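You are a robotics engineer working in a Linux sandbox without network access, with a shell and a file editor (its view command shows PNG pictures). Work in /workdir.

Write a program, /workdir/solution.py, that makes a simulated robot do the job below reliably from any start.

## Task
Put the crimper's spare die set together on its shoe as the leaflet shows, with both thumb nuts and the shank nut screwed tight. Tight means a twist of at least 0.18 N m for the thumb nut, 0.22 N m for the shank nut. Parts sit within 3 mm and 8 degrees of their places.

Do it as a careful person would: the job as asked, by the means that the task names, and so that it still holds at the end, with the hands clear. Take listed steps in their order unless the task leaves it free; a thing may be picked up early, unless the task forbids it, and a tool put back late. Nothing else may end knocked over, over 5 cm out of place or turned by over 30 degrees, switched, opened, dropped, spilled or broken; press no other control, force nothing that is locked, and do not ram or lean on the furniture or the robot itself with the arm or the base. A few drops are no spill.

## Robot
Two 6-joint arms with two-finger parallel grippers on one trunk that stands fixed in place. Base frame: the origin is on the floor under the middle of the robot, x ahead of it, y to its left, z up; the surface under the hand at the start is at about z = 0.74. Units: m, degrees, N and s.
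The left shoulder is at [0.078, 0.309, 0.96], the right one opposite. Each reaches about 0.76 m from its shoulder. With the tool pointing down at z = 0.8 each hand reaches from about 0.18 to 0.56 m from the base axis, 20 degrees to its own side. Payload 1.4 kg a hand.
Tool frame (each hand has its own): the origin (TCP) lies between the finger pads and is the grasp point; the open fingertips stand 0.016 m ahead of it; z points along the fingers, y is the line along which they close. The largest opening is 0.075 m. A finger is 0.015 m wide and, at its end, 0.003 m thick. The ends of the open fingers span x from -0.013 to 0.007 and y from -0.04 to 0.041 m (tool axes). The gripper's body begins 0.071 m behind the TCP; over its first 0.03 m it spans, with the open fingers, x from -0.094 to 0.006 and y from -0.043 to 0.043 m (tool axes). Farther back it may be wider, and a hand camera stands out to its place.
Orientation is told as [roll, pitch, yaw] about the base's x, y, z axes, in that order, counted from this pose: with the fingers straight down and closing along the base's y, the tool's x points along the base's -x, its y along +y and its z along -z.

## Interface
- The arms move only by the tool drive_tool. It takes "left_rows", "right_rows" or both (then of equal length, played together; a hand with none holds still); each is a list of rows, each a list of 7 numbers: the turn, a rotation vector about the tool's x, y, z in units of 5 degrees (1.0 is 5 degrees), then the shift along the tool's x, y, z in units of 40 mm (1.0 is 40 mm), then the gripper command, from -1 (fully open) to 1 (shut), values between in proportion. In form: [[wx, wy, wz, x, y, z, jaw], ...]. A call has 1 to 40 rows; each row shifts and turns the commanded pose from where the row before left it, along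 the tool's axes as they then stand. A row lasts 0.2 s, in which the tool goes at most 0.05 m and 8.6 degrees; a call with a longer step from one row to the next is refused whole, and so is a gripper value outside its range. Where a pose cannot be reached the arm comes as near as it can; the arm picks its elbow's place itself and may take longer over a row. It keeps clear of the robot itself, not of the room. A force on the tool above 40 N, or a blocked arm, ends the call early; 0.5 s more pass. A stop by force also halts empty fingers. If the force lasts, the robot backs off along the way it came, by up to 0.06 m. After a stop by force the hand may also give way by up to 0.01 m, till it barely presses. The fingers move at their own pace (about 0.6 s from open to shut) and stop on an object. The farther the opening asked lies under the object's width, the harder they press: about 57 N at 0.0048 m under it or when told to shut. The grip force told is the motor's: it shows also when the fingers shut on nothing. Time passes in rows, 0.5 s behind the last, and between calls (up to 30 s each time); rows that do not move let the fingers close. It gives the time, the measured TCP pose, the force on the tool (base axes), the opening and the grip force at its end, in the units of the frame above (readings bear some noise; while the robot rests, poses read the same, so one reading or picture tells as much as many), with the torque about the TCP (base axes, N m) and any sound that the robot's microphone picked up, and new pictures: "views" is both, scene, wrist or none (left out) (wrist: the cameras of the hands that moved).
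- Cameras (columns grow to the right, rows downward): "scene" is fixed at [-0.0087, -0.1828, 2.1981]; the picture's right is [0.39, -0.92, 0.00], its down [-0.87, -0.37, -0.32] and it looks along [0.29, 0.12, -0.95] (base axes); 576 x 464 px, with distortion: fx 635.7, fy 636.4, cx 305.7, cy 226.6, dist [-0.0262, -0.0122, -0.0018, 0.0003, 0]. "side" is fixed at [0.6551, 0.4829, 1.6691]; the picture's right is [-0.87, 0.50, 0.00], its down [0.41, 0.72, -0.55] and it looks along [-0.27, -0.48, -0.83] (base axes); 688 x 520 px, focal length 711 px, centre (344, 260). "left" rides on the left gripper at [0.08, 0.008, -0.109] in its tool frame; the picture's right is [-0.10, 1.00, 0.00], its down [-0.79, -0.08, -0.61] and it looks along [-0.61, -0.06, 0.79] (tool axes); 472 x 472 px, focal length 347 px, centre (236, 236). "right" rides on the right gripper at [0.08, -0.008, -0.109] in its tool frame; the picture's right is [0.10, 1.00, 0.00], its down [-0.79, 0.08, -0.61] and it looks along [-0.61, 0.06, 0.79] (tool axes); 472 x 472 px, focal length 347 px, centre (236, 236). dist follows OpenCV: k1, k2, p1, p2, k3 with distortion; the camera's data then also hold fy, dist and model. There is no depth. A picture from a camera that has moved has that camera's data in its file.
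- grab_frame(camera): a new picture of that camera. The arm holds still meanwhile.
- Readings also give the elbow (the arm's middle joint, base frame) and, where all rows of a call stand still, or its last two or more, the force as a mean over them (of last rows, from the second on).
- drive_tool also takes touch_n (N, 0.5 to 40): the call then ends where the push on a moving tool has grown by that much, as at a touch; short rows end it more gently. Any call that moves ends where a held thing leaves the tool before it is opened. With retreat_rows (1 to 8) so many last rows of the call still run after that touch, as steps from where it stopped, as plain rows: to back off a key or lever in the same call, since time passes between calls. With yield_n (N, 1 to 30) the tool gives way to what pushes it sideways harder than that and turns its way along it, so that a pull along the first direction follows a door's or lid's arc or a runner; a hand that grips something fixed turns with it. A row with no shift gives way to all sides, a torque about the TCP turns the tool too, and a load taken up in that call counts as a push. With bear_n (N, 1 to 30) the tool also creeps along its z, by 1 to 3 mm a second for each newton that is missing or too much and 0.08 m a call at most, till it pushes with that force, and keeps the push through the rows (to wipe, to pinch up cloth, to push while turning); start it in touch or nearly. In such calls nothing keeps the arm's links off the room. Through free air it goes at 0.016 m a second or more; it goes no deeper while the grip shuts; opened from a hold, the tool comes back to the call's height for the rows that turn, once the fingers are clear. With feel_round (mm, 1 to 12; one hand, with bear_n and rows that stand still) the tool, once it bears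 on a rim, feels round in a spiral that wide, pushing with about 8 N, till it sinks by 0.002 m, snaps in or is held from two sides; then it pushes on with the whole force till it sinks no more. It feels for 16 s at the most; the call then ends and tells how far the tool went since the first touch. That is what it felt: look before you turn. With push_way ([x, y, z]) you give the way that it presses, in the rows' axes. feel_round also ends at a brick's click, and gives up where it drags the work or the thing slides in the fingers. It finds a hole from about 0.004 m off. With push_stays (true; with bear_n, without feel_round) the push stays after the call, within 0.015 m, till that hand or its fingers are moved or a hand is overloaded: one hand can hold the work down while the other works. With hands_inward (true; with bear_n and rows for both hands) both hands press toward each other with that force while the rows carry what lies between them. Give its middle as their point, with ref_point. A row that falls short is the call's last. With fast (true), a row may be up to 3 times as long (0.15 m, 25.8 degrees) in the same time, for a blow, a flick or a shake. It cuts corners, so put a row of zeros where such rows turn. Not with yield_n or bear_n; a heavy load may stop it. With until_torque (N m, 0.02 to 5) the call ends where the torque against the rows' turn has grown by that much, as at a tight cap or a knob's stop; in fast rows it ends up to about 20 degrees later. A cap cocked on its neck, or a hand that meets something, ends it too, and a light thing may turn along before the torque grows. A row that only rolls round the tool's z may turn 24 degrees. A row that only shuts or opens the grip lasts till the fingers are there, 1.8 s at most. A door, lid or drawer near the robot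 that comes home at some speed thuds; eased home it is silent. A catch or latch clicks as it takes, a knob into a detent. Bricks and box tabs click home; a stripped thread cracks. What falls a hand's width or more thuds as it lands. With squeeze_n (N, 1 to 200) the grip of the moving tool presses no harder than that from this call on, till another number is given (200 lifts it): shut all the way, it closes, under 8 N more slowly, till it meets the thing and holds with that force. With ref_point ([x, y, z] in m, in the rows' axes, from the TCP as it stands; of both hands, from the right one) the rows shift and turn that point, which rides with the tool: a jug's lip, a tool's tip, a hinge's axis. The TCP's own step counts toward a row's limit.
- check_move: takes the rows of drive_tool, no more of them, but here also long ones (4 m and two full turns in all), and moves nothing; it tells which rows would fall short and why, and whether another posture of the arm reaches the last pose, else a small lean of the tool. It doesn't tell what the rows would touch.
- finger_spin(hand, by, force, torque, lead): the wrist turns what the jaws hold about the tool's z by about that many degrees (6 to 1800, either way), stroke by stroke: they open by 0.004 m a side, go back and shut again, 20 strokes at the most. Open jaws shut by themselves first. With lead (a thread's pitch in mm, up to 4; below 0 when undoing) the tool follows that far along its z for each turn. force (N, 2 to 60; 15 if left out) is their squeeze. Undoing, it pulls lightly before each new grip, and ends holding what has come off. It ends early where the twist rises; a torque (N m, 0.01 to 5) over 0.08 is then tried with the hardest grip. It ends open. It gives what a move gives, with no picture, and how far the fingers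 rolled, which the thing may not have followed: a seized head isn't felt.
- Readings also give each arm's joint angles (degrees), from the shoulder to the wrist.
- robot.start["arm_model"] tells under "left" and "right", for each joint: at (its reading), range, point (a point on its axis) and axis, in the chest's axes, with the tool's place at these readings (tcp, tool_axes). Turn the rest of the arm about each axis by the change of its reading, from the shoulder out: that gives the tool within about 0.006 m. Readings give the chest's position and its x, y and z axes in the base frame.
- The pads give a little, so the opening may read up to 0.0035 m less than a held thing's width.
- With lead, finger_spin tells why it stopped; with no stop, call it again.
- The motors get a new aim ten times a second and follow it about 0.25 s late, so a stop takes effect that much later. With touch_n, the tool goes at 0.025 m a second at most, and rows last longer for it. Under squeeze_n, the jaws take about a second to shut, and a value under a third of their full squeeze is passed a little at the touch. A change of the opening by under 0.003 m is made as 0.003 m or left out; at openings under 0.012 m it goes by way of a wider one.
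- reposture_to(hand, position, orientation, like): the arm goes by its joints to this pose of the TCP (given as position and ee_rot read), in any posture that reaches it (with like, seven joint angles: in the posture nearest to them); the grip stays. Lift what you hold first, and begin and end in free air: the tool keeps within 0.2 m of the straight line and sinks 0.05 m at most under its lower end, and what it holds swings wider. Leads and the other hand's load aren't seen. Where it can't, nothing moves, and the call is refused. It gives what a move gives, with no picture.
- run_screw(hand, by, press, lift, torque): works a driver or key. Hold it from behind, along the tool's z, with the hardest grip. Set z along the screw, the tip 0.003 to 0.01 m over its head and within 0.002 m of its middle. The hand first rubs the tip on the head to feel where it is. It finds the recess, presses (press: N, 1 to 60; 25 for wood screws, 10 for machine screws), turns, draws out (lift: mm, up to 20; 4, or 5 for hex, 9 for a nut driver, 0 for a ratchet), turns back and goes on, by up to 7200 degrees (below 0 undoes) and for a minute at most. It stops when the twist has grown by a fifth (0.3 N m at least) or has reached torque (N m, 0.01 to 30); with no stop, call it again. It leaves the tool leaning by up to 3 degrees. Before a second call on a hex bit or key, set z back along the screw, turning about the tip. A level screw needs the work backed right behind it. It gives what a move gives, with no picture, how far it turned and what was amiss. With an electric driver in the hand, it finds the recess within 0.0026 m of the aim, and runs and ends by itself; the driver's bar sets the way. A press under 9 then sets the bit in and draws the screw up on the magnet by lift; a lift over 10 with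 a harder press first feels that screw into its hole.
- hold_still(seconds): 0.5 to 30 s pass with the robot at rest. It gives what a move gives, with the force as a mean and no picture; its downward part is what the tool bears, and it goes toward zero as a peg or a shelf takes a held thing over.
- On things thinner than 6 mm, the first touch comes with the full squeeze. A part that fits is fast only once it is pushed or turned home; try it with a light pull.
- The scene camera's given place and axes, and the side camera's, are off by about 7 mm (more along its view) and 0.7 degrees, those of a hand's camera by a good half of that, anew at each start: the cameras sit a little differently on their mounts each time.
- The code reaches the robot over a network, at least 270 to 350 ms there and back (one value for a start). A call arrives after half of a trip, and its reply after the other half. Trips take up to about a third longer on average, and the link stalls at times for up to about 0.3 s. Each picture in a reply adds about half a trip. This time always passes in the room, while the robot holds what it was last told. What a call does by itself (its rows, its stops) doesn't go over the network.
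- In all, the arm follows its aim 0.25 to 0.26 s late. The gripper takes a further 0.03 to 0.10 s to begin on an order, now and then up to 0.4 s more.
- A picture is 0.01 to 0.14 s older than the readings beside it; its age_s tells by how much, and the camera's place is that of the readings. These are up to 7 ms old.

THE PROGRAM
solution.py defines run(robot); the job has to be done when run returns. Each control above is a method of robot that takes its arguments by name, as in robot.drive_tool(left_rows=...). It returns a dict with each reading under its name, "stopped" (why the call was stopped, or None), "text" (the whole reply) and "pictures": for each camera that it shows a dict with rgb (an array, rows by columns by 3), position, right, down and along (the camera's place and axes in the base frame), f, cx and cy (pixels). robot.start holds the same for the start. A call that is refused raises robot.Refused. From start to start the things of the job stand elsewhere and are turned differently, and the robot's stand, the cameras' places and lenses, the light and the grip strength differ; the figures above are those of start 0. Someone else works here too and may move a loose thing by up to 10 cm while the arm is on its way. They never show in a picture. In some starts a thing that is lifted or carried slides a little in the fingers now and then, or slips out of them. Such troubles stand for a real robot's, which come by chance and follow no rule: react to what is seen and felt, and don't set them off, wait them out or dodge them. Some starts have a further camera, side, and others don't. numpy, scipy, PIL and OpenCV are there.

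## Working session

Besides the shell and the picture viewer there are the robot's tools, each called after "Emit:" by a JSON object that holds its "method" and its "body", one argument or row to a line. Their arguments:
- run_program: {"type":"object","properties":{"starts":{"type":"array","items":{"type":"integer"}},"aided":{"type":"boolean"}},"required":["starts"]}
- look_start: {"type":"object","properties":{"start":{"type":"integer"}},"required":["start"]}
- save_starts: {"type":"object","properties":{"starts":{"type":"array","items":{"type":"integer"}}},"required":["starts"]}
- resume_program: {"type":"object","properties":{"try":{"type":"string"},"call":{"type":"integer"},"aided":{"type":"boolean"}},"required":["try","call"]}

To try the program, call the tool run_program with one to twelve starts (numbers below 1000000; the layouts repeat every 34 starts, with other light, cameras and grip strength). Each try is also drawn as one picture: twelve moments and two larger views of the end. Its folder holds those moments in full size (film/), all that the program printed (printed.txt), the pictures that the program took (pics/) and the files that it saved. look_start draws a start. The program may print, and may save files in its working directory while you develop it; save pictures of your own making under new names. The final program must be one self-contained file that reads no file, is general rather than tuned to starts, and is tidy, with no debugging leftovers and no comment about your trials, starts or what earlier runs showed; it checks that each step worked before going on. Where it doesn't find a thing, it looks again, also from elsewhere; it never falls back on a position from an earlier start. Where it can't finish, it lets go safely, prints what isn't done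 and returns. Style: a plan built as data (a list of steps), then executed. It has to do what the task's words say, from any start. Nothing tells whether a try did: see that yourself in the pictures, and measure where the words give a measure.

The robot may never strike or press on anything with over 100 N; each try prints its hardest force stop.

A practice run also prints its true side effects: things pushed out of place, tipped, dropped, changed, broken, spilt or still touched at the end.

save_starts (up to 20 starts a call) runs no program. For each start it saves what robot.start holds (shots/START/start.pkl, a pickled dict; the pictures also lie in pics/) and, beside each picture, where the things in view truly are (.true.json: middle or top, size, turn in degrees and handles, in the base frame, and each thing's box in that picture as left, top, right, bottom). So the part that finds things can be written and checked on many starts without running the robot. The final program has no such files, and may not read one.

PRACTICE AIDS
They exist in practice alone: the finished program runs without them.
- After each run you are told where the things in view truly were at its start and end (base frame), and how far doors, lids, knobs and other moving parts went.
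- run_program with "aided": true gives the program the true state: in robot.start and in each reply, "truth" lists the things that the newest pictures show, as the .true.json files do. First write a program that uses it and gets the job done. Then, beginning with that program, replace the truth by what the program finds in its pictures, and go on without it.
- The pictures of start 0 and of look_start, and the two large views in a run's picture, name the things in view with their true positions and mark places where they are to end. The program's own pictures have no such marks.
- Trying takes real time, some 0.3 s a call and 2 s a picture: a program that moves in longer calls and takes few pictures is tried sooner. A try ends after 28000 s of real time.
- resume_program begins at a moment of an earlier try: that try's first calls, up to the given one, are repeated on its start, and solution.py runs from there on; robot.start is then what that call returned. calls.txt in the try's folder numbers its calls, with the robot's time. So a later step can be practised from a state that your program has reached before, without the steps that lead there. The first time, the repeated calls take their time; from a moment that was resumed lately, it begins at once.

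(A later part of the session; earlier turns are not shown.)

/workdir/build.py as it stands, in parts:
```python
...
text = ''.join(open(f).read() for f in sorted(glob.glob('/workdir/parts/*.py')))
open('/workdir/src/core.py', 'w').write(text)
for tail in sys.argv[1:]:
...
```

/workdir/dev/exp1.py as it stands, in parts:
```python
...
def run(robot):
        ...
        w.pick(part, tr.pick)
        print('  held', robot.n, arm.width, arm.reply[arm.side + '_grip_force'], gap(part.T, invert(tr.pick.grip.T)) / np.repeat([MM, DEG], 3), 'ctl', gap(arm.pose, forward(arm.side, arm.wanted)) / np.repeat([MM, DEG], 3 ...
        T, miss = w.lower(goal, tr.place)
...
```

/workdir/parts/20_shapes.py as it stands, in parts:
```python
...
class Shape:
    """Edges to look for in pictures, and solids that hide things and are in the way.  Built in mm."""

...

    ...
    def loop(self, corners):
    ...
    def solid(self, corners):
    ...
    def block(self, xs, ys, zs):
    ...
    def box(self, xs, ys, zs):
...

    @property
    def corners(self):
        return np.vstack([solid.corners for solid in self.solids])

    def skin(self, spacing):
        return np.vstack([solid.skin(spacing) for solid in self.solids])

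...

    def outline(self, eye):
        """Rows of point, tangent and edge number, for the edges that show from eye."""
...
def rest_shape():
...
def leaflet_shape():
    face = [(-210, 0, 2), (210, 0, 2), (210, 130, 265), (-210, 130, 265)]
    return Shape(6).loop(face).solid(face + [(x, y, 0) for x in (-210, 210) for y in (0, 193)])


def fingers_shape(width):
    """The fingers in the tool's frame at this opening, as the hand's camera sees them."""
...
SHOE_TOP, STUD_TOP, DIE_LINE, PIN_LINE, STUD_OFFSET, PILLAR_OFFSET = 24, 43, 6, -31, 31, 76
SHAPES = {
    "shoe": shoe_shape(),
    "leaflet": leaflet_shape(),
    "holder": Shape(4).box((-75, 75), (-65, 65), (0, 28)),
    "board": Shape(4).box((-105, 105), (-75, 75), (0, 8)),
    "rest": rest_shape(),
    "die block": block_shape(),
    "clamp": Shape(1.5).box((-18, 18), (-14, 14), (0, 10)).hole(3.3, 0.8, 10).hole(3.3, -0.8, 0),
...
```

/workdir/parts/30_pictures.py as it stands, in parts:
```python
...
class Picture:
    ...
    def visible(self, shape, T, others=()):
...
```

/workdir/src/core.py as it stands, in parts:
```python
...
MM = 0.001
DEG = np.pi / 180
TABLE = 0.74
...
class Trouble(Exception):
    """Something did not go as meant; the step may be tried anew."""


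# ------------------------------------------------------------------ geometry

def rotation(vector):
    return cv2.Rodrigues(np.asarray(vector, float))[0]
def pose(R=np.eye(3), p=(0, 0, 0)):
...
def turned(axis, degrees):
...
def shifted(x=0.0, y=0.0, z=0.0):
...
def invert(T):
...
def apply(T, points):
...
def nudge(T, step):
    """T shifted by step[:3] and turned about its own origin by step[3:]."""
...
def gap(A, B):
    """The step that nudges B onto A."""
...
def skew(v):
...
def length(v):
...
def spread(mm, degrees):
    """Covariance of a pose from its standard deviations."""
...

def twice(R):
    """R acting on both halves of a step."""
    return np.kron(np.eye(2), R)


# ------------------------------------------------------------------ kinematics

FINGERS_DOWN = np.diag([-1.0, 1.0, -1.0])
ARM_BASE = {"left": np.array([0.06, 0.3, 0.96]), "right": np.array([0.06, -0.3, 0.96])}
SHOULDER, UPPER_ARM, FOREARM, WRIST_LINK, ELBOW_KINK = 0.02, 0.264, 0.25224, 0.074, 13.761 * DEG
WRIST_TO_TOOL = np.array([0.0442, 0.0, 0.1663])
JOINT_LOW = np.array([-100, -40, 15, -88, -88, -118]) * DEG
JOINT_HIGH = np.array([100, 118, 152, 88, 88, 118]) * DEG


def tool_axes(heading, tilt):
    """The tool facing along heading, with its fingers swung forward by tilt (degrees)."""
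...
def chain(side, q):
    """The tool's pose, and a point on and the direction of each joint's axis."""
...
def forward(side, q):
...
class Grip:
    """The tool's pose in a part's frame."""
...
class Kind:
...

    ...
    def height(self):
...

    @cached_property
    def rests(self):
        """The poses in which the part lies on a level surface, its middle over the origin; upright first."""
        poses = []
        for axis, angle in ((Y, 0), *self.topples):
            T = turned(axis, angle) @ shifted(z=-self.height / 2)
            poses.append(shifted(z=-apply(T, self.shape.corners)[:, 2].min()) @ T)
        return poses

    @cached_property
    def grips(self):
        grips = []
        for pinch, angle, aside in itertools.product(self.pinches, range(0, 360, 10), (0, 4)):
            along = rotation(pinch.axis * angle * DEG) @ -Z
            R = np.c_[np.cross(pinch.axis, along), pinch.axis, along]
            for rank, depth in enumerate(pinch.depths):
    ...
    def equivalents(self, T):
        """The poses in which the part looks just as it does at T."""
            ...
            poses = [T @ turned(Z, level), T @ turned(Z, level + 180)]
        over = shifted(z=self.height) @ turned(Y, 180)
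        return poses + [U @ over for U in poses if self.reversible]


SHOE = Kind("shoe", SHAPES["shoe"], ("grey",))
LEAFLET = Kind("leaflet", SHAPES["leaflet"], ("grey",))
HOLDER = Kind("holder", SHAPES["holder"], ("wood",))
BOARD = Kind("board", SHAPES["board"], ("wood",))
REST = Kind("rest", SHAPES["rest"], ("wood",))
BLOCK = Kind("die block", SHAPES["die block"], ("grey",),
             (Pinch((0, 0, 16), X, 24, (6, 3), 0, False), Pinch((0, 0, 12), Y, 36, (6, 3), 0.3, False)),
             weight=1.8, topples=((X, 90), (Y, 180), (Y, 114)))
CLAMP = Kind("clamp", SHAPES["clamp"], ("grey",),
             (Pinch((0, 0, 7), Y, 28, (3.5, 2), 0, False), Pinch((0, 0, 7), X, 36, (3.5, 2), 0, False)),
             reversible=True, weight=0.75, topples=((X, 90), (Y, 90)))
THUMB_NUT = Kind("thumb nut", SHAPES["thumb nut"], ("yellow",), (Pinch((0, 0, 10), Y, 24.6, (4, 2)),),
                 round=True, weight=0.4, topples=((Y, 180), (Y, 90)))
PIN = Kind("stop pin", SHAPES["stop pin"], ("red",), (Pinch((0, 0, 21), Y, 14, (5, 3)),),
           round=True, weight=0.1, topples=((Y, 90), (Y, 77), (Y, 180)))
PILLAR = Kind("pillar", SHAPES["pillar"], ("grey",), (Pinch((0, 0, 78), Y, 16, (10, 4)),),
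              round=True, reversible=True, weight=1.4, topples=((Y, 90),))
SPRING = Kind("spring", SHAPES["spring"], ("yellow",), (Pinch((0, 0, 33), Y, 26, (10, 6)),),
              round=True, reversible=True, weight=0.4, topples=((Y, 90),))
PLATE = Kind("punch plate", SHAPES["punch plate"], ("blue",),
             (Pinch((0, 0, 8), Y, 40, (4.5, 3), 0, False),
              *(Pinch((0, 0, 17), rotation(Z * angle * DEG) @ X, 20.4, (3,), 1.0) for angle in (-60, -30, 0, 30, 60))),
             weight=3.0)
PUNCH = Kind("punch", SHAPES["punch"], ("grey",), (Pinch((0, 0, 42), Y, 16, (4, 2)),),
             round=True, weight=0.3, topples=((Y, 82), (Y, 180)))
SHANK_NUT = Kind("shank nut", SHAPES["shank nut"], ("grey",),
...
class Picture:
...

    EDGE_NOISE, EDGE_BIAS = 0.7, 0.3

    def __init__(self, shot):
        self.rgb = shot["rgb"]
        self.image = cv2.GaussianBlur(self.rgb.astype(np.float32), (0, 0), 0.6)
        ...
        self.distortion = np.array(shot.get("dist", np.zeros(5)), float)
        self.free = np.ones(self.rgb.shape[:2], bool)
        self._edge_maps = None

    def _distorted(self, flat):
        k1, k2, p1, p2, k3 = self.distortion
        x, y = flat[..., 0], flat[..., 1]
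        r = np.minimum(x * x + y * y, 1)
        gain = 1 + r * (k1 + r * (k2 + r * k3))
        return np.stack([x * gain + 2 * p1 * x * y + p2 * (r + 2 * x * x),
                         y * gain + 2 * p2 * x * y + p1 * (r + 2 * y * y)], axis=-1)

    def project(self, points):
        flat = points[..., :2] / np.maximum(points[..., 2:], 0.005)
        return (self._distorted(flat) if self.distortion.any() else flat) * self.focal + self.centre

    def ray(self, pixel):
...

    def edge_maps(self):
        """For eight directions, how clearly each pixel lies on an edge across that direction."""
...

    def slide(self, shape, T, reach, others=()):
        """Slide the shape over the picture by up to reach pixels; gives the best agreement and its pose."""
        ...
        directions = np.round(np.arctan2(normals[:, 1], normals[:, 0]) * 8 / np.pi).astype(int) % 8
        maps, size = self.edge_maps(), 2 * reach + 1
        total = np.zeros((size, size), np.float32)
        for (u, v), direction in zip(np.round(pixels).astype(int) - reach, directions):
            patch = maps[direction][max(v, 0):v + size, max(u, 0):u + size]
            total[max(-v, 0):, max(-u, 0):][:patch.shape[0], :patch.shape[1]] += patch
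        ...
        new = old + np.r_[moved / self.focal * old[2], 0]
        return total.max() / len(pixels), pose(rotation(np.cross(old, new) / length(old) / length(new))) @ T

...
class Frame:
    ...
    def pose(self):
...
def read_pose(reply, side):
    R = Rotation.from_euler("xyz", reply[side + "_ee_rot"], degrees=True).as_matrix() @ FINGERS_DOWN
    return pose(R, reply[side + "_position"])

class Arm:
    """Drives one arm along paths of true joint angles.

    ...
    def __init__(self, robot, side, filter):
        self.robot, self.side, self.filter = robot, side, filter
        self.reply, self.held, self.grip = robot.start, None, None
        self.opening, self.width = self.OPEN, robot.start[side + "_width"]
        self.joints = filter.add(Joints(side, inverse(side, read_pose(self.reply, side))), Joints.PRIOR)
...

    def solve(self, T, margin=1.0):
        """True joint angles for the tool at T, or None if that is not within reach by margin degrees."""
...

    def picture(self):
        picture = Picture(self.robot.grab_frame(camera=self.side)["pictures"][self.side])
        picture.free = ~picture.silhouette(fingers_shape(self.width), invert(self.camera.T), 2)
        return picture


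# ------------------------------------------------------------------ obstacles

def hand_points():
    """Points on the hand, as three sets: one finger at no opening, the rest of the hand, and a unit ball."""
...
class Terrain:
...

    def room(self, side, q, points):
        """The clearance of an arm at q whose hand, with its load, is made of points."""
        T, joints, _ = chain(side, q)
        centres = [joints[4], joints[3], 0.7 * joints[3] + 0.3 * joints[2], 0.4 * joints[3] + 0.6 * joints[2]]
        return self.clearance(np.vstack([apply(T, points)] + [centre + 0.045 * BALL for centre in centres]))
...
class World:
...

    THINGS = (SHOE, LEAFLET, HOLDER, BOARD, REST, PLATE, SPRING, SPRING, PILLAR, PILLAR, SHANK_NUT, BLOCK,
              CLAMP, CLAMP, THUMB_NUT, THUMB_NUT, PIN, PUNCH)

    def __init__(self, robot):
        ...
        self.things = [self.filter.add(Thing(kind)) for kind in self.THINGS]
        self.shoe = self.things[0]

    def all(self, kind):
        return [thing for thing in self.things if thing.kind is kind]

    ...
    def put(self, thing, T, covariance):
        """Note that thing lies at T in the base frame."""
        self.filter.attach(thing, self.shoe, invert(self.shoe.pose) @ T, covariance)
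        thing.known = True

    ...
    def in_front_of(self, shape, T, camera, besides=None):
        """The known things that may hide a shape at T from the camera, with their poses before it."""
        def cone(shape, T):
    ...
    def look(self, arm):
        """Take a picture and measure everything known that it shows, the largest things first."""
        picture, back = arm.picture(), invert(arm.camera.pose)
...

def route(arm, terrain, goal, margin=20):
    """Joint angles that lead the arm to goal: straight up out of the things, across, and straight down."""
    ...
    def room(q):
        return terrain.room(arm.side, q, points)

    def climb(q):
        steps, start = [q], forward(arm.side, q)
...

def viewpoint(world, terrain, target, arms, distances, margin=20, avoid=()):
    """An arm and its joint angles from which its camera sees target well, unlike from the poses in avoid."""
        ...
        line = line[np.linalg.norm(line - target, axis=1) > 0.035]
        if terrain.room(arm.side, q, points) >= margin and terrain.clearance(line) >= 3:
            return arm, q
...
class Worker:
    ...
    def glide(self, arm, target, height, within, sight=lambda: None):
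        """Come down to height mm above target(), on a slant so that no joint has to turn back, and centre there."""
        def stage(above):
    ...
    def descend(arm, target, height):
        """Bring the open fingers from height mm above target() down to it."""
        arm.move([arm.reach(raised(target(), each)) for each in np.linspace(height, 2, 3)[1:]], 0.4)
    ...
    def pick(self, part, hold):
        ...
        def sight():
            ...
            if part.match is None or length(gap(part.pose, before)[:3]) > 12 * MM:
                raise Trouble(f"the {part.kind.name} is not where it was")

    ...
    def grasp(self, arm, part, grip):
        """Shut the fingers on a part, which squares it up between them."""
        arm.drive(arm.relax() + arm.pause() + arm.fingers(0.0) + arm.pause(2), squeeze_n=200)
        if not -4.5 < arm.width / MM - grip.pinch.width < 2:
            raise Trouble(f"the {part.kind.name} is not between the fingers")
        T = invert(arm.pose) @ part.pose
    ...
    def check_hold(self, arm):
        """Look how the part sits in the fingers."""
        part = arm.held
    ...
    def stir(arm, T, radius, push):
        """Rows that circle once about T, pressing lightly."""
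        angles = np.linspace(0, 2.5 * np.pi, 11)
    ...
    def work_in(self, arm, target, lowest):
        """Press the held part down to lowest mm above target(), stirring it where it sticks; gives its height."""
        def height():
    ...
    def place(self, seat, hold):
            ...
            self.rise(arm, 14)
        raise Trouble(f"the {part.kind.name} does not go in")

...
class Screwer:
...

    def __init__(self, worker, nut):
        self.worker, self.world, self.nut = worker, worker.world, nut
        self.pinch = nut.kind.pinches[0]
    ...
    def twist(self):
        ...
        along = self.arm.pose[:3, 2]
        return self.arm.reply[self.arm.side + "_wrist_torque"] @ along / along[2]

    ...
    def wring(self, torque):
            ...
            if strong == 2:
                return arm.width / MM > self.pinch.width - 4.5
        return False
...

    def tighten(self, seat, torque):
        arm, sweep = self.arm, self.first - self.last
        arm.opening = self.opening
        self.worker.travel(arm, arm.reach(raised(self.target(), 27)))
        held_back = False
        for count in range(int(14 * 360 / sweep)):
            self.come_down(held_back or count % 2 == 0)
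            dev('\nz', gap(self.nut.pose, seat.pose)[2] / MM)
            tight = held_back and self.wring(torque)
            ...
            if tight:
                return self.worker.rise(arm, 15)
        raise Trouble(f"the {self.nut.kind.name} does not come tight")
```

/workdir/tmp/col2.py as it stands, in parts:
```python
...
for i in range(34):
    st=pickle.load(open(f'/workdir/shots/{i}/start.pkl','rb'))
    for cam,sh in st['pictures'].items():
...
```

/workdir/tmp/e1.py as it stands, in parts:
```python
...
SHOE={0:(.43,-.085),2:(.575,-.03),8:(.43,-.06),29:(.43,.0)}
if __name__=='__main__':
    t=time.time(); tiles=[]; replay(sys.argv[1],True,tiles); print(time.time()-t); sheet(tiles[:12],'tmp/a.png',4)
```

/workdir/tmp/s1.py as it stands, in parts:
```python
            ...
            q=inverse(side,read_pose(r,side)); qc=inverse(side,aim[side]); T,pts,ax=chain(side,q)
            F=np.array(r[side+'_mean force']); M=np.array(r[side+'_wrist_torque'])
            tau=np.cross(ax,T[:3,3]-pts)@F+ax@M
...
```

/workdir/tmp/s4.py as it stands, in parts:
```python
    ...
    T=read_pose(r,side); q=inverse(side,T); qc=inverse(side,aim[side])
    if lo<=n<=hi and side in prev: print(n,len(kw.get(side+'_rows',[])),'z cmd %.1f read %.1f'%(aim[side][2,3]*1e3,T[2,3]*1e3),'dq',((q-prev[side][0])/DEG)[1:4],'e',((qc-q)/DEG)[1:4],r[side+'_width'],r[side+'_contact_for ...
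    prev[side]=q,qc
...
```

View /workdir/tmp/m.png

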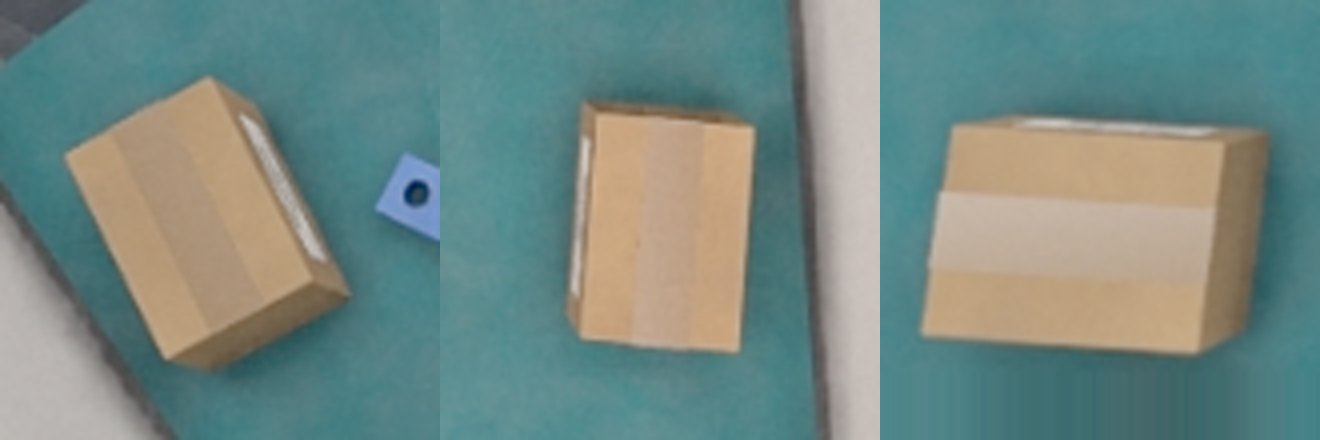

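```bash
cd /workdir && python - <<'E'
p='parts/20_shapes.py'
s=open(p).read()
s=s.replace('''    "rest": rest_shape(),''','''    "rest": rest_shape(),
    "carton": Shape(5).box((-70, 70), (-50, 50), (0, 80)),''')
open(p,'w').write(s)

p='parts/25_kinds.py'
s=open(p).read()
s=s.replace('''REST = Kind("rest", SHAPES["rest"], ("wood",))''','''REST = Kind("rest", SHAPES["rest"], ("wood",))
CARTON = Kind("carton", SHAPES["carton"], ("wood", "yellow"))''')
s=s.replace('''SHAPES["thumb nut"], ("yellow",)''','''SHAPES["thumb nut"], ("yellow", "wood", "grey")''')
s=s.replace('''SHAPES["pillar"], ("grey",)''','''SHAPES["pillar"], ("grey", "wood")''')
s=s.replace('''    @cached_property
    def rests(self):''','''    @cached_property
    def radius(self):
        return np.linalg.norm(self.shape.corners - Z * self.height / 2, axis=1).max()

    @cached_property
    def rests(self):''')
open(p,'w').write(s)

p='parts/30_pictures.py'
s=open(p).read()
s=s.replace('''        self.free = np.ones(self.rgb.shape[:2], bool)
        self._edge_maps = None
''','''        self.free = np.ones(self.rgb.shape[:2], bool)

    @cached_property
    def tint(self):
        """How much redder and bluer than green each pixel is, whatever its brightness."""
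        level = np.log(cv2.GaussianBlur(self.rgb.astype(np.float32), (0, 0), 0.8) + 6)
        return level[..., ::2] - level[..., 1:2]

    @cached_property
    def colours(self):
        """A mask for each colour."""
        nearest = np.linalg.norm(self.tint[:, :, None] - np.array([tint for _, tint in self.TINTS]), axis=3).argmin(axis=2)
        names = np.array([name for name, _ in self.TINTS])
        return {name: (names == name)[nearest] for name in set(names)}
''')
s=s.replace('''    EDGE_NOISE, EDGE_BIAS = 0.7, 0.3
''','''    EDGE_NOISE, EDGE_BIAS = 0.7, 0.3
    TINTS = (("mat", (-0.7, 0.05)), ("grey", (-0.05, 0.06)), ("blue", (-0.45, 0.55)), ("red", (0.9, 0.0)),
             ("wood", (0.2, -0.26)), ("yellow", (0.1, -0.62)), ("yellow", (0.3, -1.2)))
''')
a=s.index('    def edge_maps(self)'); b=s.index('    def slide(self')
s=s[:a]+'''    @cached_property
    def edge_maps(self):
        """For eight directions, how clearly each pixel lies on an edge across that direction."""
        gx, gy = (cv2.Sobel(self.image, -1, *order) / 8 for order in ((1, 0), (0, 1)))
        xx, xy, yy = (gx * gx).sum(axis=2), (gx * gy).sum(axis=2), (gy * gy).sum(axis=2)
        power = xx + yy + 1e-6
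        strength = np.sqrt(power) / (np.sqrt(power) + 6) * self.free
        maps = []
        for angle in np.arange(8) * np.pi / 8:
            c, s = np.cos(angle), np.sin(angle)
            share = (c * c * xx + 2 * c * s * xy + s * s * yy) / power
            maps.append(cv2.GaussianBlur((strength * (share ** 4 - 0.25)).astype(np.float32), (0, 0), 1.3))
        return maps

'''+s[b:]
s=s.replace("maps, size = self.edge_maps(), 2 * reach + 1","size = 2 * reach + 1").replace("patch = maps[direction]","patch = self.edge_maps[direction]")
s=s.replace("return total.max() / len(pixels), pose(","return total.max() / len(pixels) * len(outline) ** 0.5, pose(")
open(p,'w').write(s)

p='parts/60_world.py'
s=open(p).read()
s=s.replace('''    THINGS = (SHOE, LEAFLET, HOLDER, BOARD, REST, PLATE, SPRING, SPRING, PILLAR, PILLAR, SHANK_NUT, BLOCK,
              CLAMP, CLAMP, THUMB_NUT, THUMB_NUT, PIN, PUNCH)''','''    THINGS = (SHOE, LEAFLET, HOLDER, BOARD, REST, CARTON, PLATE, SPRING, SPRING, PILLAR, PILLAR, SHANK_NUT,
              BLOCK, CLAMP, CLAMP, THUMB_NUT, THUMB_NUT, PIN, PUNCH)''')
s=s.replace('''        self.shoe = self.things[0]
''','''        self.shoe = self.things[0]
        self.scene = self.filter.add(Frame())
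        self.filter.attach(self.scene, None, axes_pose(robot.start["pictures"]["scene"]), spread(9, 0.7))
''')
s=s.replace('''        self.filter.attach(thing, self.shoe, invert(self.shoe.pose) @ T, covariance)
        thing.known = True''','''        parent = None if thing is self.shoe else self.shoe
        back = invert(parent.pose) if parent else np.eye(4)
        if thing.kind.round:
            spinless = np.eye(6) - np.outer(np.r_[0, 0, 0, T[:3, 2]], np.r_[0, 0, 0, T[:3, 2]])
            covariance = spinless @ covariance @ spinless
        self.filter.attach(thing, parent, back @ T, twice(back[:3, :3]) @ covariance @ twice(back[:3, :3]).T)
        thing.known = True''')
open(p,'w').write(s)
E
cat > parts/65_finder.py <<'E'


# ------------------------------------------------------------------ finding things

@dataclass
class Find:
    score: float
    kind: Kind
    T: np.ndarray
    covariance: np.ndarray
    match: Match


class Finder:
    """Tries the things that are not yet known on what is unexplained in one picture."""

    BENCH = np.array([(0.15, -0.8), (1.0, 0.8)])

    def __init__(self, world, picture, camera):
        self.world, self.picture, self.camera = world, picture, camera
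        self.mat = np.zeros(picture.free.shape, np.uint8)
        points = cv2.findNonZero(cv2.erode(picture.colours["mat"].astype(np.uint8), np.ones((7, 7))))
        if points is not None:
            cv2.fillConvexPoly(self.mat, cv2.convexHull(points), 1)

    def unexplained(self):
        """The pixels that are neither the mat nor a known thing; a large thing explains only its own colour."""
        picture = self.picture
        odd = picture.free & ~picture.colours["mat"]
        for thing in self.world.things:
            if thing.known:
                shown = odd & picture.silhouette(thing.shape, invert(self.camera.pose) @ thing.pose, 3)
                if thing.kind in (SHOE, HOLDER, BOARD, REST, PLATE) and shown.any():
                    shown &= np.linalg.norm(picture.tint - np.median(picture.tint[shown], axis=0), axis=2) < 0.17
                odd &= ~shown
        return odd

    def point(self, pixel, z):
        """Where the sight line through a pixel comes down to height z."""
        eye, way = self.camera.pose[:3, 3], self.camera.pose[:3, :3] @ self.picture.ray(pixel)
        return eye + way * (z - eye[2]) / min(way[2], -0.05)

    def patches(self, odd):
        """The middles of the unexplained patches on the bench, as (pixel, radius in m), the largest first."""
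        depth = cv2.distanceTransform(cv2.morphologyEx(odd.astype(np.uint8), cv2.MORPH_CLOSE, np.ones((3, 3))),
                                      cv2.DIST_L2, 5) * cv2.dilate(self.mat, np.ones((15, 15)))
        patches = []
        while depth.max() >= 1.9:
            radius, pixel = cv2.minMaxLoc(depth)[1::2]
            point = self.point(pixel, TABLE + 0.01)
            scale = length(point - self.camera.pose[:3, 3]) / self.picture.focal[0]
            if (self.BENCH[0] < point[:2]).all() and (point[:2] < self.BENCH[1]).all() and radius * scale > 3 * MM:
                patches.append((np.array(pixel), radius * scale))
            cv2.circle(depth, pixel, int(1.6 * radius + 0.008 / scale), 0, -1)
        return patches

    def guesses(self, kind, pixel, terrain):
        """Poses in which a thing of this kind could rest so that it shows at pixel."""
        for rest in kind.rests:
            middle = apply(rest, Z * kind.height / 2)[2]
            near = np.linspace(self.point(pixel, TABLE + middle), self.point(pixel, TABLE + middle + 0.03), 6)
            levels = set(terrain.height(near, 8).round(3)) | {TABLE} if kind.pinches else {TABLE}
            if kind is PILLAR and rest[2, 2] > 0.9:
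                levels = {TABLE, TABLE + 8 * MM}
            if kind in (SHOE, LEAFLET):
                yaws = range(-120, -60, 3)
            elif kind.round:
                yaws = range(0, 1 if abs(rest[2, 2]) > 0.95 else 360, 15)
            else:
                yaws = range(0, 180, 10 if kind.radius < 0.04 else 4)
            for level, yaw in itertools.product(levels, yaws):
                yield shifted(*self.point(pixel, level + middle)[:2], level) @ turned(Z, yaw) @ rest

    def doubt(self, kind, T, terrain):
        """How far from T a thing may really be: on uneven ground it may lean."""
        if not kind.pinches:
            return spread((10, 10, 0.05), (0.02, 0.02, 3))
        corners = apply(T, kind.shape.corners)
        ground = terrain.height(np.vstack([corners, corners.mean(axis=0)]), 3)
        if kind is not PILLAR and max(abs(ground - corners[:, 2].min())) > 2 * MM:
            return spread((8, 8, 7), (12, 12, 6))
        lean = 0.4 if abs(T[2, 2]) > 0.99 else 4
        return spread((8, 8, 1), (lean, lean, 6))

    def tried(self, kind, pixel, odd, terrain):
        """The best fits of one kind of thing near a pixel."""
        picture, eye = self.picture, self.camera.pose
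        back = invert(eye)
        guesses = [back @ T for T in self.guesses(kind, pixel, terrain)]
        others = self.world.in_front_of(kind.shape, guesses[0], self.camera)
        reach = int(0.8 * kind.radius * picture.focal[0] / max(guesses[0][2, 3], 0.1)) + 3
        slid = sorted((picture.slide(kind.shape, T, reach) + (T,) for T in guesses), key=lambda entry: -entry[0])
        for _, moved, guess in slid[:4]:
            middle = apply(moved, Z * kind.height / 2)
            start, place = eye @ guess, apply(eye @ guess, Z * kind.height / 2)
            T = shifted(*(self.point(picture.project(middle), place[2]) - place)) @ start
            covariance = self.doubt(kind, T, terrain)
            turn = twice(back[:3, :3])
            match = picture.locate(kind.shape, back @ T, turn @ covariance @ turn.T, others)
            inside = picture.silhouette(kind.shape, match.T) & picture.free
            if match.count >= 25 and (odd & inside).sum() > 0.3 * inside.sum():
                size = match.count * min(kind.shape.spacing, 4)
                yield Find((match.support - 0.35) * size, kind, T, covariance, match)

    def best(self, kinds, pixel, radius, odd, terrain):
        """The thing that best explains a patch."""
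        disc = cv2.circle(np.zeros(odd.shape, np.uint8), tuple(pixel.tolist()), 6, 1, -1).astype(bool) & odd
        share = {name: mask[disc].mean() if disc.any() else 0 for name, mask in self.picture.colours.items()}
        finds = [find for kind in kinds
                 if sum(share[name] for name in kind.colours) > 0.3 and 0.06 < radius / kind.radius < 1.1
                 for find in self.tried(kind, pixel, odd, terrain)]
        return max(finds, key=lambda find: find.score, default=None)

    def discover(self, kinds, support):
        """Note the missing things of these kinds that fit with at least this support."""
        odd, terrain = self.unexplained(), self.world.terrain()
        for pixel, radius in self.patches(odd):
            missing = [thing for thing in self.world.things if not thing.known and thing.kind in kinds]
            find = missing and odd[pixel[1], pixel[0]] and self.best(kinds, pixel, radius, odd, terrain)
            if find: dev('find', find)
            thing = find and next((thing for thing in missing if thing.kind is find.kind), None)
            if thing and find.match.support > support:
                self.world.put(thing, find.T, find.covariance)
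                self.world.filter.update(thing, self.camera, find.match)
                thing.match = find.match
                odd, terrain = self.unexplained(), self.world.terrain()
E
python build.py | grep -v dev; cat > tmp/f1.py <<'E'
import sys,pickle,json,glob,time; sys.path.insert(0,'/workdir/src')
import core; from core import *; import show
core.dev=lambda *a:None
class R: pass
def scene(i,cam='scene'):
    r=R(); r.start=pickle.load(open(f'/workdir/shots/{i}/start.pkl','rb')); w=World(r); pic=Picture(r.start['pictures'][cam])
    f=Finder(w,pic,w.scene)
    f.discover([SHOE],0.55)
    if w.shoe.known: f.discover([LEAFLET],0.4); f.discover([HOLDER,BOARD,REST,CARTON],0.5); f.discover([PLATE],0.5)
    return w,pic,f
if __name__=='__main__':
    tiles=[]
    for i in map(int,sys.argv[1:]):
        t=time.time(); w,pic,f=scene(i); back=invert(w.scene.pose)
        print(i,'%.1fs'%(time.time()-t),[(t.kind.name,round(float(t.match.support),2)) for t in w.things if t.known])
        im=show.draw(pic,[(t.shape,back@t.pose) for t in w.things if t.known],1,flip=False,text=str(i))
        for p,r in f.patches(f.unexplained()): cv2.circle(im,tuple(p.tolist()),2,(255,0,0),-1)
        tiles.append(im)
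    show.sheet(tiles,'/workdir/tmp/m.png',3)
E
python tmp/f1.py 1 2 5 8 13 21
```

```text
UNDEFINED U6 in place
1 8.2s [('shoe', 0.83), ('leaflet', 0.71), ('board', 0.95), ('rest', 0.89), ('punch plate', 0.67)]
2 10.6s [('shoe', 0.78), ('leaflet', 0.67), ('holder', 0.91), ('board', 0.91), ('rest', 0.8), ('punch plate', 0.84)]
5 16.3s [('shoe', 0.87), ('leaflet', 0.69), ('holder', 0.84), ('board', 0.92), ('rest', 0.78), ('punch plate', 0.86)]
8 11.3s [('shoe', 0.89), ('leaflet', 0.65), ('holder', 0.89), ('rest', 0.69), ('punch plate', 0.76)]
13 8.3s [('shoe', 0.86), ('leaflet', 0.76), ('board', 0.68), ('rest', 0.9), ('carton', 0.51), ('punch plate', 0.86)]
21 6.6s [('shoe', 0.77), ('leaflet', 0.67), ('board', 0.85), ('rest', 0.83), ('punch plate', 0.78)]
```

View /workdir/tmp/m.png

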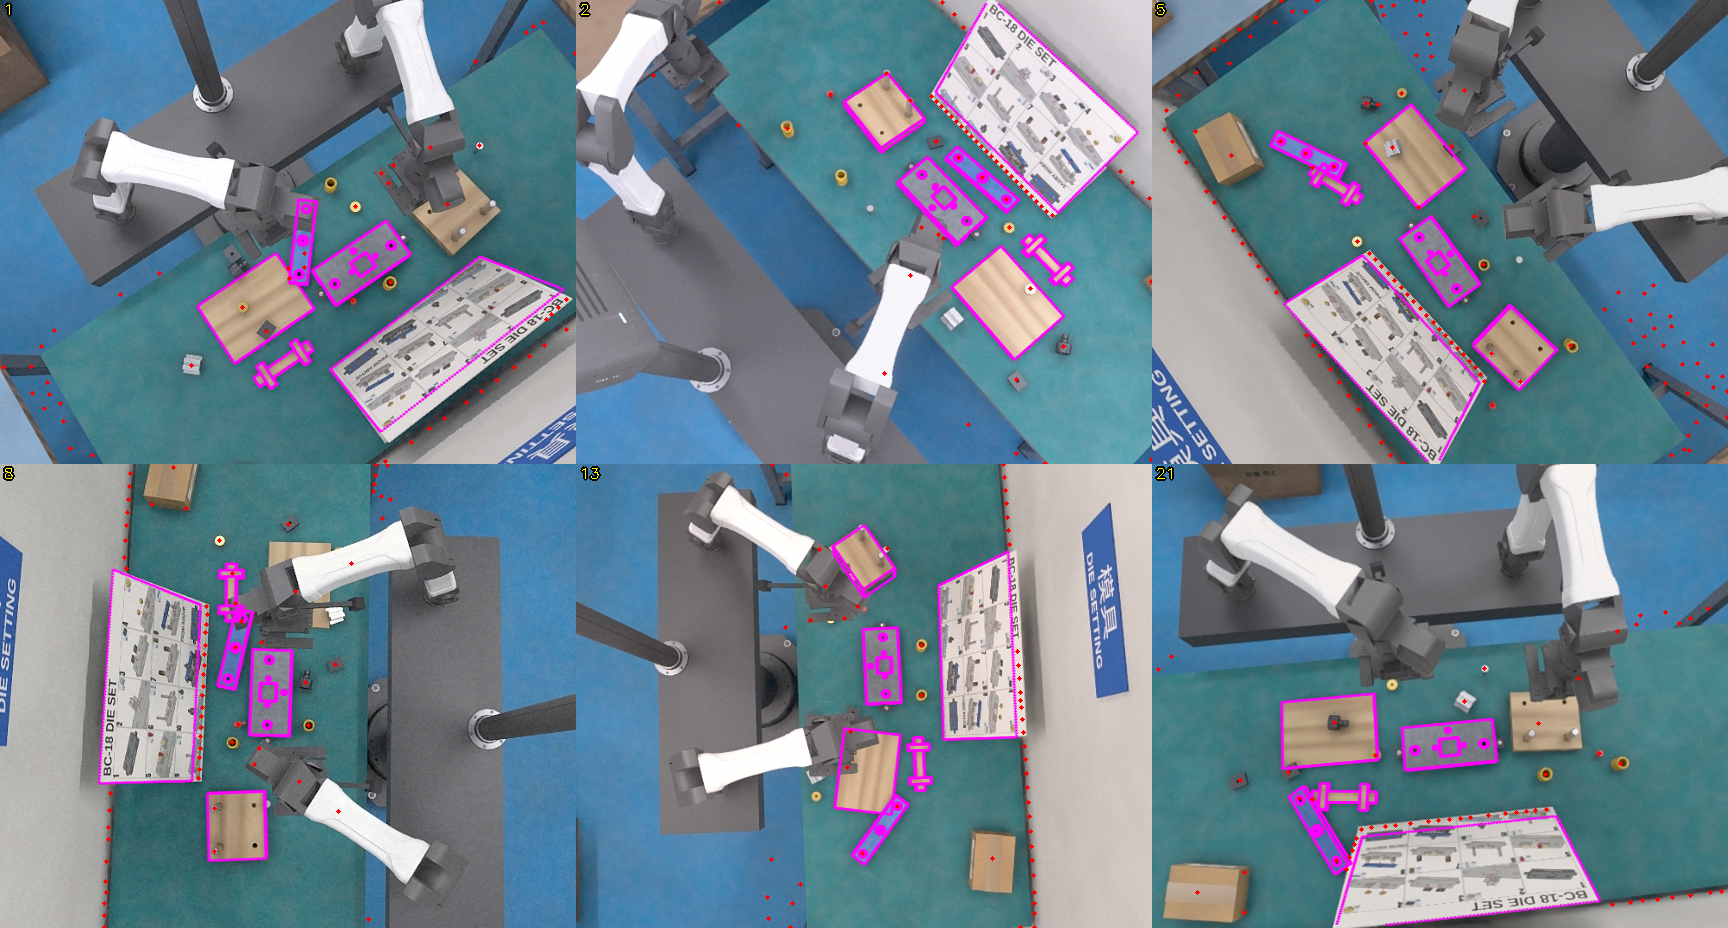

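```bash
cd /workdir && python - <<'E'
p='parts/30_pictures.py'
s=open(p).read()
s=s.replace('''("blue", (-0.45, 0.55)), ("red", (0.9, 0.0)),
             ("wood"''','''("blue", (-0.45, 0.55)), ("blue", (-0.9, 0.5)),
             ("red", (0.9, 0.0)), ("wood"''')
open(p,'w').write(s)
p='parts/65_finder.py'
s=open(p).read()
s=s.replace('''        depth = cv2.distanceTransform(cv2.morphologyEx(odd.astype(np.uint8), cv2.MORPH_CLOSE, np.ones((3, 3))),
                                      cv2.DIST_L2, 5) * cv2.dilate(self.mat, np.ones((15, 15)))''','''        depth = cv2.distanceTransform(cv2.morphologyEx(odd * self.mat, cv2.MORPH_CLOSE, np.ones((3, 3))), cv2.DIST_L2, 5)''')
open(p,'w').write(s)
E
python build.py >/dev/null; cat > tmp/f2.py <<'E'
import sys; sys.path.insert(0,'/workdir/tmp')
from f1 import *
from scipy.optimize import least_squares
# corners of the white face / carton by colour, then solve for sizes
np.set_printoptions(precision=1,suppress=True)
from bundle import bundle,Fixed
VL=[];VC=[]
for i in (2,5,8,13,21,0,3,4,6,7,9,10):
    r=R(); r.start=pickle.load(open(f'/workdir/shots/{i}/start.pkl','rb')); w=World(r); pic=Picture(r.start['pictures']['scene']); f=Finder(w,pic,w.scene)
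    f.discover([SHOE],0.55)
    if not w.shoe.known: continue
    f.discover([LEAFLET],0.4); back=invert(w.scene.pose); L=w.all(LEAFLET)[0]
    white=(pic.colours['grey']&(pic.rgb.mean(2)>110))
    best=[]
    for d in range(110,200,10):
        sh=Shape(6).loop([(-210,0,2),(210,0,2),(210,d,265),(-210,d,265)])
        best.append(max((pic.slide(sh,back@nudge(L.pose,np.r_[0,0,0,0,0,a*DEG]),15)[0]/len(pic.visible(sh,back@L.pose))**.5,d) for a in(-1,-.5,0,.5,1)))
    out=[]
    odd=f.unexplained()
    for px,rad in f.patches(odd)[:8]:
        p=f.point(px,TABLE+.08)
        if pic.colours['wood'][px[1],px[0]]|pic.colours['yellow'][px[1],px[0]] and p[1]<w.shoe.pose[1,3]-.45 and rad>.03:
            for l,b,h in itertools.product((130,140,150),(100,110,120),(80,90,100,110)):
                sh=Shape(5).box((-l/2,l/2),(-b/2,b/2),(0,h))
                for yaw in range(-100,-79,2):
                    T=back@shifted(*f.point(px,TABLE+.06)[:2],TABLE)@turned(Z,yaw); s,U=pic.slide(sh,T,14); out.append((round(float(s),2),l,b,h,yaw,(apply(invert(w.shoe.pose)@w.scene.pose,U[:3,3])/MM).round().tolist()))
            break
    print(i,max(best),sorted(out)[-2:])
E
python tmp/f2.py
```

```text
2 (np.float32(0.56250685), 150) []
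5 (np.float32(0.52495575), 150) [(4.37, 140, 100, 80, -96, [508.0, 247.0, 6.0]), (4.46, 140, 100, 80, -98, [508.0, 247.0, 6.0])]
8 (np.float32(0.51441634), 150) [(2.47, 150, 100, 80, -96, [516.0, 253.0, -4.0]), (2.49, 150, 100, 80, -94, [518.0, 255.0, -3.0])]
13 (np.float32(0.5591383), 150) [(5.38, 140, 100, 80, -96, [517.0, 253.0, 1.0]), (5.48, 140, 100, 80, -98, [517.0, 253.0, 1.0])]
21 (np.float32(0.5181777), 140) [(4.75, 140, 100, 80, -96, [514.0, 256.0, -7.0]), (4.98, 140, 100, 80, -98, [514.0, 256.0, -7.0])]
0 (np.float32(0.51138216), 150) []
3 (np.float32(0.5523741), 150) [(2.37, 130, 100, 100, -98, [492.0, 253.0, 15.0]), (2.41, 130, 100, 110, -98, [492.0, 251.0, 15.0])]
4 (np.float32(0.2853212), 150) []
6 (np.float32(0.2555641), 120) [(2.49, 130, 120, 110, -98, [504.0, 203.0, 2.0]), (2.57, 130, 120, 110, -100, [503.0, 204.0, 2.0])]
7 (np.float32(0.3908682), 150) [(4.25, 150, 100, 80, -96, [515.0, 253.0, -2.0]), (4.3, 140, 100, 80, -96, [511.0, 255.0, -3.0])]
9 (np.float32(0.49031177), 150) [(5.21, 140, 100, 80, -98, [519.0, 244.0, 2.0]), (5.32, 140, 100, 80, -100, [519.0, 244.0, 2.0])]
10 (np.float32(0.52045065), 150) []
```

```bash
cd /workdir && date && python - <<'E'
p='parts/10_geometry.py'
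s=open(p).read()
s=s.replace('''def twice(R):
    """R acting on both halves of a step."""
    return np.kron(np.eye(2), R)
''','''def twice(R):
    """R acting on both halves of a step."""
    return np.kron(np.eye(2), R)


def recast(covariance, R=np.eye(3), lever=np.zeros(3)):
    """The covariance of a pose in turned axes, and for an origin that lies further out by lever."""
    A = twice(R) @ np.block([[np.eye(3), -skew(lever)], [np.zeros((3, 3)), np.eye(3)]])
    return A @ covariance @ A.T


def raised(T, mm):
    return shifted(z=mm * MM) @ T
''')
open(p,'w').write(s)

p='parts/20_shapes.py'
s=open(p).read()
s=s.replace("(210, 130, 265), (-210, 130, 265)]","(210, 148, 265), (-210, 148, 265)]")
s=s.replace("solid(face + [(x, y, 0) for x in (-210, 210) for y in (0, 193)])","solid(face + [(x, y, 0) for x in (-210, 210) for y in (0, 190)])")
open(p,'w').write(s)

p='parts/25_kinds.py'
s=open(p).read()
s=s.replace('''("wood", "yellow"))''','''("wood", "yellow", "grey"))''')
s=s.replace('''    @cached_property
    def radius(self):
        return np.linalg.norm(self.shape.corners - Z * self.height / 2, axis=1).max()
''','''    @cached_property
    def middle(self):
        return self.shape.corners.mean(axis=0) * Y * (self is LEAFLET) + Z * self.height / 2

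    @cached_property
    def radius(self):
        return np.linalg.norm(self.shape.corners - self.middle, axis=1).max()
''')
s=s.replace('''    @cached_property
    def middle(self):
        return self.shape.corners.mean(axis=0) * Y * (self is LEAFLET) + Z * self.height / 2
''','''    @cached_property
    def middle(self):
        return (self.shape.corners.min(axis=0) + self.shape.corners.max(axis=0)) / 2
''')
s=s.replace('''    @property
    def height(self):
        return self.shape.corners[:, 2].max() + self.shape.corners[:, 2].min()

''','')
s=s.replace("shifted(z=-self.height / 2)","shifted(*-self.middle)").replace("over = shifted(z=self.height) @","over = shifted(*2 * self.middle) @")
s=s.replace('''        return poses + [U @ over for U in poses if self.reversible]
''','''        return poses + [U @ over for U in poses if self.reversible]

    def miss(self, T, upright):
        """How far the part at T is from an upright pose: aside and above in mm, and turned in degrees."""
        step = min((gap(U, upright) for U in self.equivalents(T)), key=lambda step: length(step[3:]))
        return length(step[:2]) / MM, step[2] / MM, length(step[3:5] if self.round else step[3:]) / DEG
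''')
open(p,'w').write(s)

p='parts/50_arm.py'
s=open(p).read()
s=s.replace('''        self.reply, self.held, self.grip = robot.start, None, None
''','''        self.reply, self.held, self.pinch, self.calibrated = robot.start, None, None, False
''')
s=s.replace('''    def picture(self):
        picture = Picture(self.robot.grab_frame(camera=self.side)["pictures"][self.side])
''','''    def picture(self):
        """A picture with the fingers masked; the first ones tell how the camera sits on the hand."""
        picture = Picture(self.robot.grab_frame(camera=self.side)["pictures"][self.side])
        if not self.calibrated:
            match = picture.locate(fingers_shape(self.width), *self.filter.expect(self.joints, self.camera))
            self.calibrated = match.support > 0.6
            if self.calibrated:
                self.filter.update(self.joints, self.camera, match)
''')
s=s.replace('''    def solve(self, T, margin=1.0):''','''    @property
    def gripping(self):
        return self.width / MM > self.pinch.width - 4.5

    def solve(self, T, margin=1.0):''')
open(p,'w').write(s)

p='parts/55_terrain.py'
s=open(p).read()
s=s.replace('''    def room(self, side, q, points):
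        """The clearance of an arm at q whose hand, with its load, is made of points."""
        T, joints, _ = chain(side, q)
''','''    def room(self, side, q, points, floor=0.0):
        """The clearance of an arm at q whose hand, with its load, is made of points and is to stay above floor."""
        T, joints, _ = chain(side, q)
        if (points @ T[2, :3]).min() + T[2, 3] < floor:
            return 0
''')
open(p,'w').write(s)

p='parts/65_finder.py'
s=open(p).read()
s=s.replace("middle = apply(rest, Z * kind.height / 2)[2]","middle = apply(rest, kind.middle)[2]")
s=s.replace('''            middle = apply(moved, Z * kind.height / 2)
            start, place = eye @ guess, apply(eye @ guess, Z * kind.height / 2)
            T = shifted(*(self.point(picture.project(middle), place[2]) - place)) @ start
            covariance = self.doubt(kind, T, terrain)
            turn = twice(back[:3, :3])
            match = picture.locate(kind.shape, back @ T, turn @ covariance @ turn.T, others)''','''            place = apply(eye @ guess, kind.middle)
            T = shifted(*(self.point(picture.project(apply(moved, kind.middle)), place[2]) - place)) @ eye @ guess
            covariance = recast(self.doubt(kind, T, terrain), lever=-T[:3, :3] @ kind.middle)
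            match = picture.locate(kind.shape, back @ T, recast(covariance, back[:3, :3]), others)''')
s=s.replace('''        disc = cv2.circle(np.zeros(odd.shape, np.uint8), tuple(pixel.tolist()), 6, 1, -1).astype(bool) & odd
''','''        disc = odd & (np.linalg.norm(np.indices(odd.shape).T - pixel, axis=2).T < radius / self.scale(pixel) + 3)
''').replace("np.indices(odd.shape).T - pixel,","np.indices(odd.shape).T - pixel[::-1],")
s=s.replace('''    def patches(self, odd):''','''    def scale(self, pixel):
        """What a pixel spans on the table."""
        return length(self.point(pixel, TABLE + 0.01) - self.camera.pose[:3, 3]) / self.picture.focal[0]

    def patches(self, odd):''')
s=s.replace('''            point = self.point(pixel, TABLE + 0.01)
            scale = length(point - self.camera.pose[:3, 3]) / self.picture.focal[0]
''','''            point, scale = self.point(pixel, TABLE + 0.01), self.scale(pixel)
''')
a=s.index('    def discover(self')
s=s[:a]+'''    def discover(self, kinds, support):
        """Note the missing things of these kinds that fit with at least this support."""
        if not self.world.missing(kinds):
            return
        odd, terrain = self.unexplained(), self.world.terrain(known_only=True)
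        for pixel, radius in self.patches(odd):
            missing = self.world.missing(kinds)
            find = missing and odd[pixel[1], pixel[0]] and self.best(kinds, pixel, radius, odd, terrain)
            thing = find and next((thing for thing in missing if thing.kind is find.kind), None)
            if find: dev_find(self, find, thing, support)
            if thing and find.match.support > support:
                self.world.put(thing, find.T, find.covariance)
                self.world.filter.update(thing, self.camera, find.match)
                thing.match = find.match
                odd, terrain = self.unexplained(), self.world.terrain(known_only=True)

    def leads(self):
        """The places of the small patches that are left unexplained."""
        return [self.point(pixel, TABLE + 0.015) for pixel, radius in self.patches(self.unexplained()) if radius < 0.08]
'''
open(p,'w').write(s)
E
cat > parts/60_world.py <<'E'


# ------------------------------------------------------------------ the world

class Thing(Frame):
    """A thing that was seen keeps its last pose when it is no longer known to be there."""

    def __init__(self, kind):
        super().__init__()
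        self.kind, self.shape, self.match = kind, kind.shape, None
        self.seen = self.known = self.seated = False

    @property
    def middle(self):
        return apply(self.pose, self.kind.middle)


class World:
    """The things on the table, all placed in the shoe's frame, and the cameras that look at them."""

    SHIFTS = (spread((0.08, 0.08, 0.05), 0.08), spread((3, 3, 1.5), (3, 3, 8)))
    SLIDES = (spread((0.3, 0.05, 0.3), (0.2, 0.7, 0.2)), spread((3, 0.1, 3), (1.5, 6, 1.5)), spread((7, 0.5, 7), (5, 20, 5)))

    def __init__(self, robot):
        self.robot, self.filter = robot, Filter()
        self.arms = [Arm(robot, side, self.filter) for side in ARM_BASE]
        self.things = [self.filter.add(Thing(kind)) for kind in FIXTURES + PARTS]
        self.shoe = self.things[0]
        self.scene = self.filter.add(Frame())
        self.filter.attach(self.scene, None, axes_pose(robot.start["pictures"]["scene"]), spread(9, 0.7))

    def all(self, kind):
        return [thing for thing in self.things if thing.kind is kind]

    def missing(self, kinds):
        return [thing for thing in self.things if thing.kind in kinds and not thing.known]

    def terrain(self, without=None, known_only=False):
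        left_out = [without] + [arm.held for arm in self.arms]
        return Terrain([thing for thing in self.things
                        if (thing.known if known_only else thing.seen) and thing not in left_out])

    def put(self, thing, T, covariance):
        """Note that thing lies at T in the base frame."""
        parent = None if thing is self.shoe else self.shoe
        back = invert(parent.pose) if parent else np.eye(4)
        if thing.kind.round:
            spinless = np.eye(6) - np.outer(np.r_[0, 0, 0, T[:3, 2]], np.r_[0, 0, 0, T[:3, 2]])
            covariance = spinless @ covariance @ spinless
        self.filter.attach(thing, parent, back @ T, recast(covariance, back[:3, :3]))
        thing.seen = thing.known = True

    def in_front_of(self, shape, T, camera, besides=None):
        """The known things that may hide a shape at T from the camera, with their poses before it."""
        def cone(shape, T):
            corners = apply(T, shape.corners)
            middle = corners.mean(axis=0)
            radius = np.linalg.norm(corners - middle, axis=1).max()
            return middle / length(middle), np.arcsin(min(1.0, radius / length(middle)))

        back, (way, angle), others = invert(camera.pose), cone(shape, T), []
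        for thing in self.things:
            if thing.known and thing is not besides:
                other_way, other_angle = cone(thing.shape, back @ thing.pose)
                if np.arccos(np.clip(way @ other_way, -1, 1)) < angle + other_angle:
                    others.append((thing.shape, back @ thing.pose))
        return others

    def _slacks(self, thing):
        """How far a thing may have moved in its parent's frame since it was last seen, the likeliest first."""
        if thing is self.shoe:
            return [np.zeros((6, 6))]
        if thing.parent is self.shoe:
            shifts = self.SHIFTS[:1] if thing.seated else self.SHIFTS
            return [recast(shift, lever=-thing.T[:3, :3] @ thing.kind.middle) for shift in shifts]
        return [recast(slide, lever=thing.T[:3, 3] - Z * 0.01) for slide in self.SLIDES]

    def measure(self, thing, picture, camera):
        """Fit a known thing in a picture and learn from that; one that plainly is not there is no longer known."""
        T, covariance = self.filter.expect(thing, camera)
        others = self.in_front_of(thing.shape, T, camera, thing)
        shown, best = len(picture.visible(thing.shape, T, others)), None
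        if shown < 20:
            return
        for slack in self._slacks(thing):
            doubt = covariance + recast(slack, (invert(T) @ thing.T)[:3, :3].T @ thing.T[:3, :3].T)
            match = picture.locate(thing.shape, T, doubt, others)
            miss = gap(match.T, T)
            if (match.count >= 15 and match.support > (thing.match.support + 0.1 if thing.match else 0.5)
                    and miss @ np.linalg.solve(doubt + spread(0.3, 0.3), miss) < 30):
                thing.match, best = match, slack
                if match.support > 0.72:
                    break
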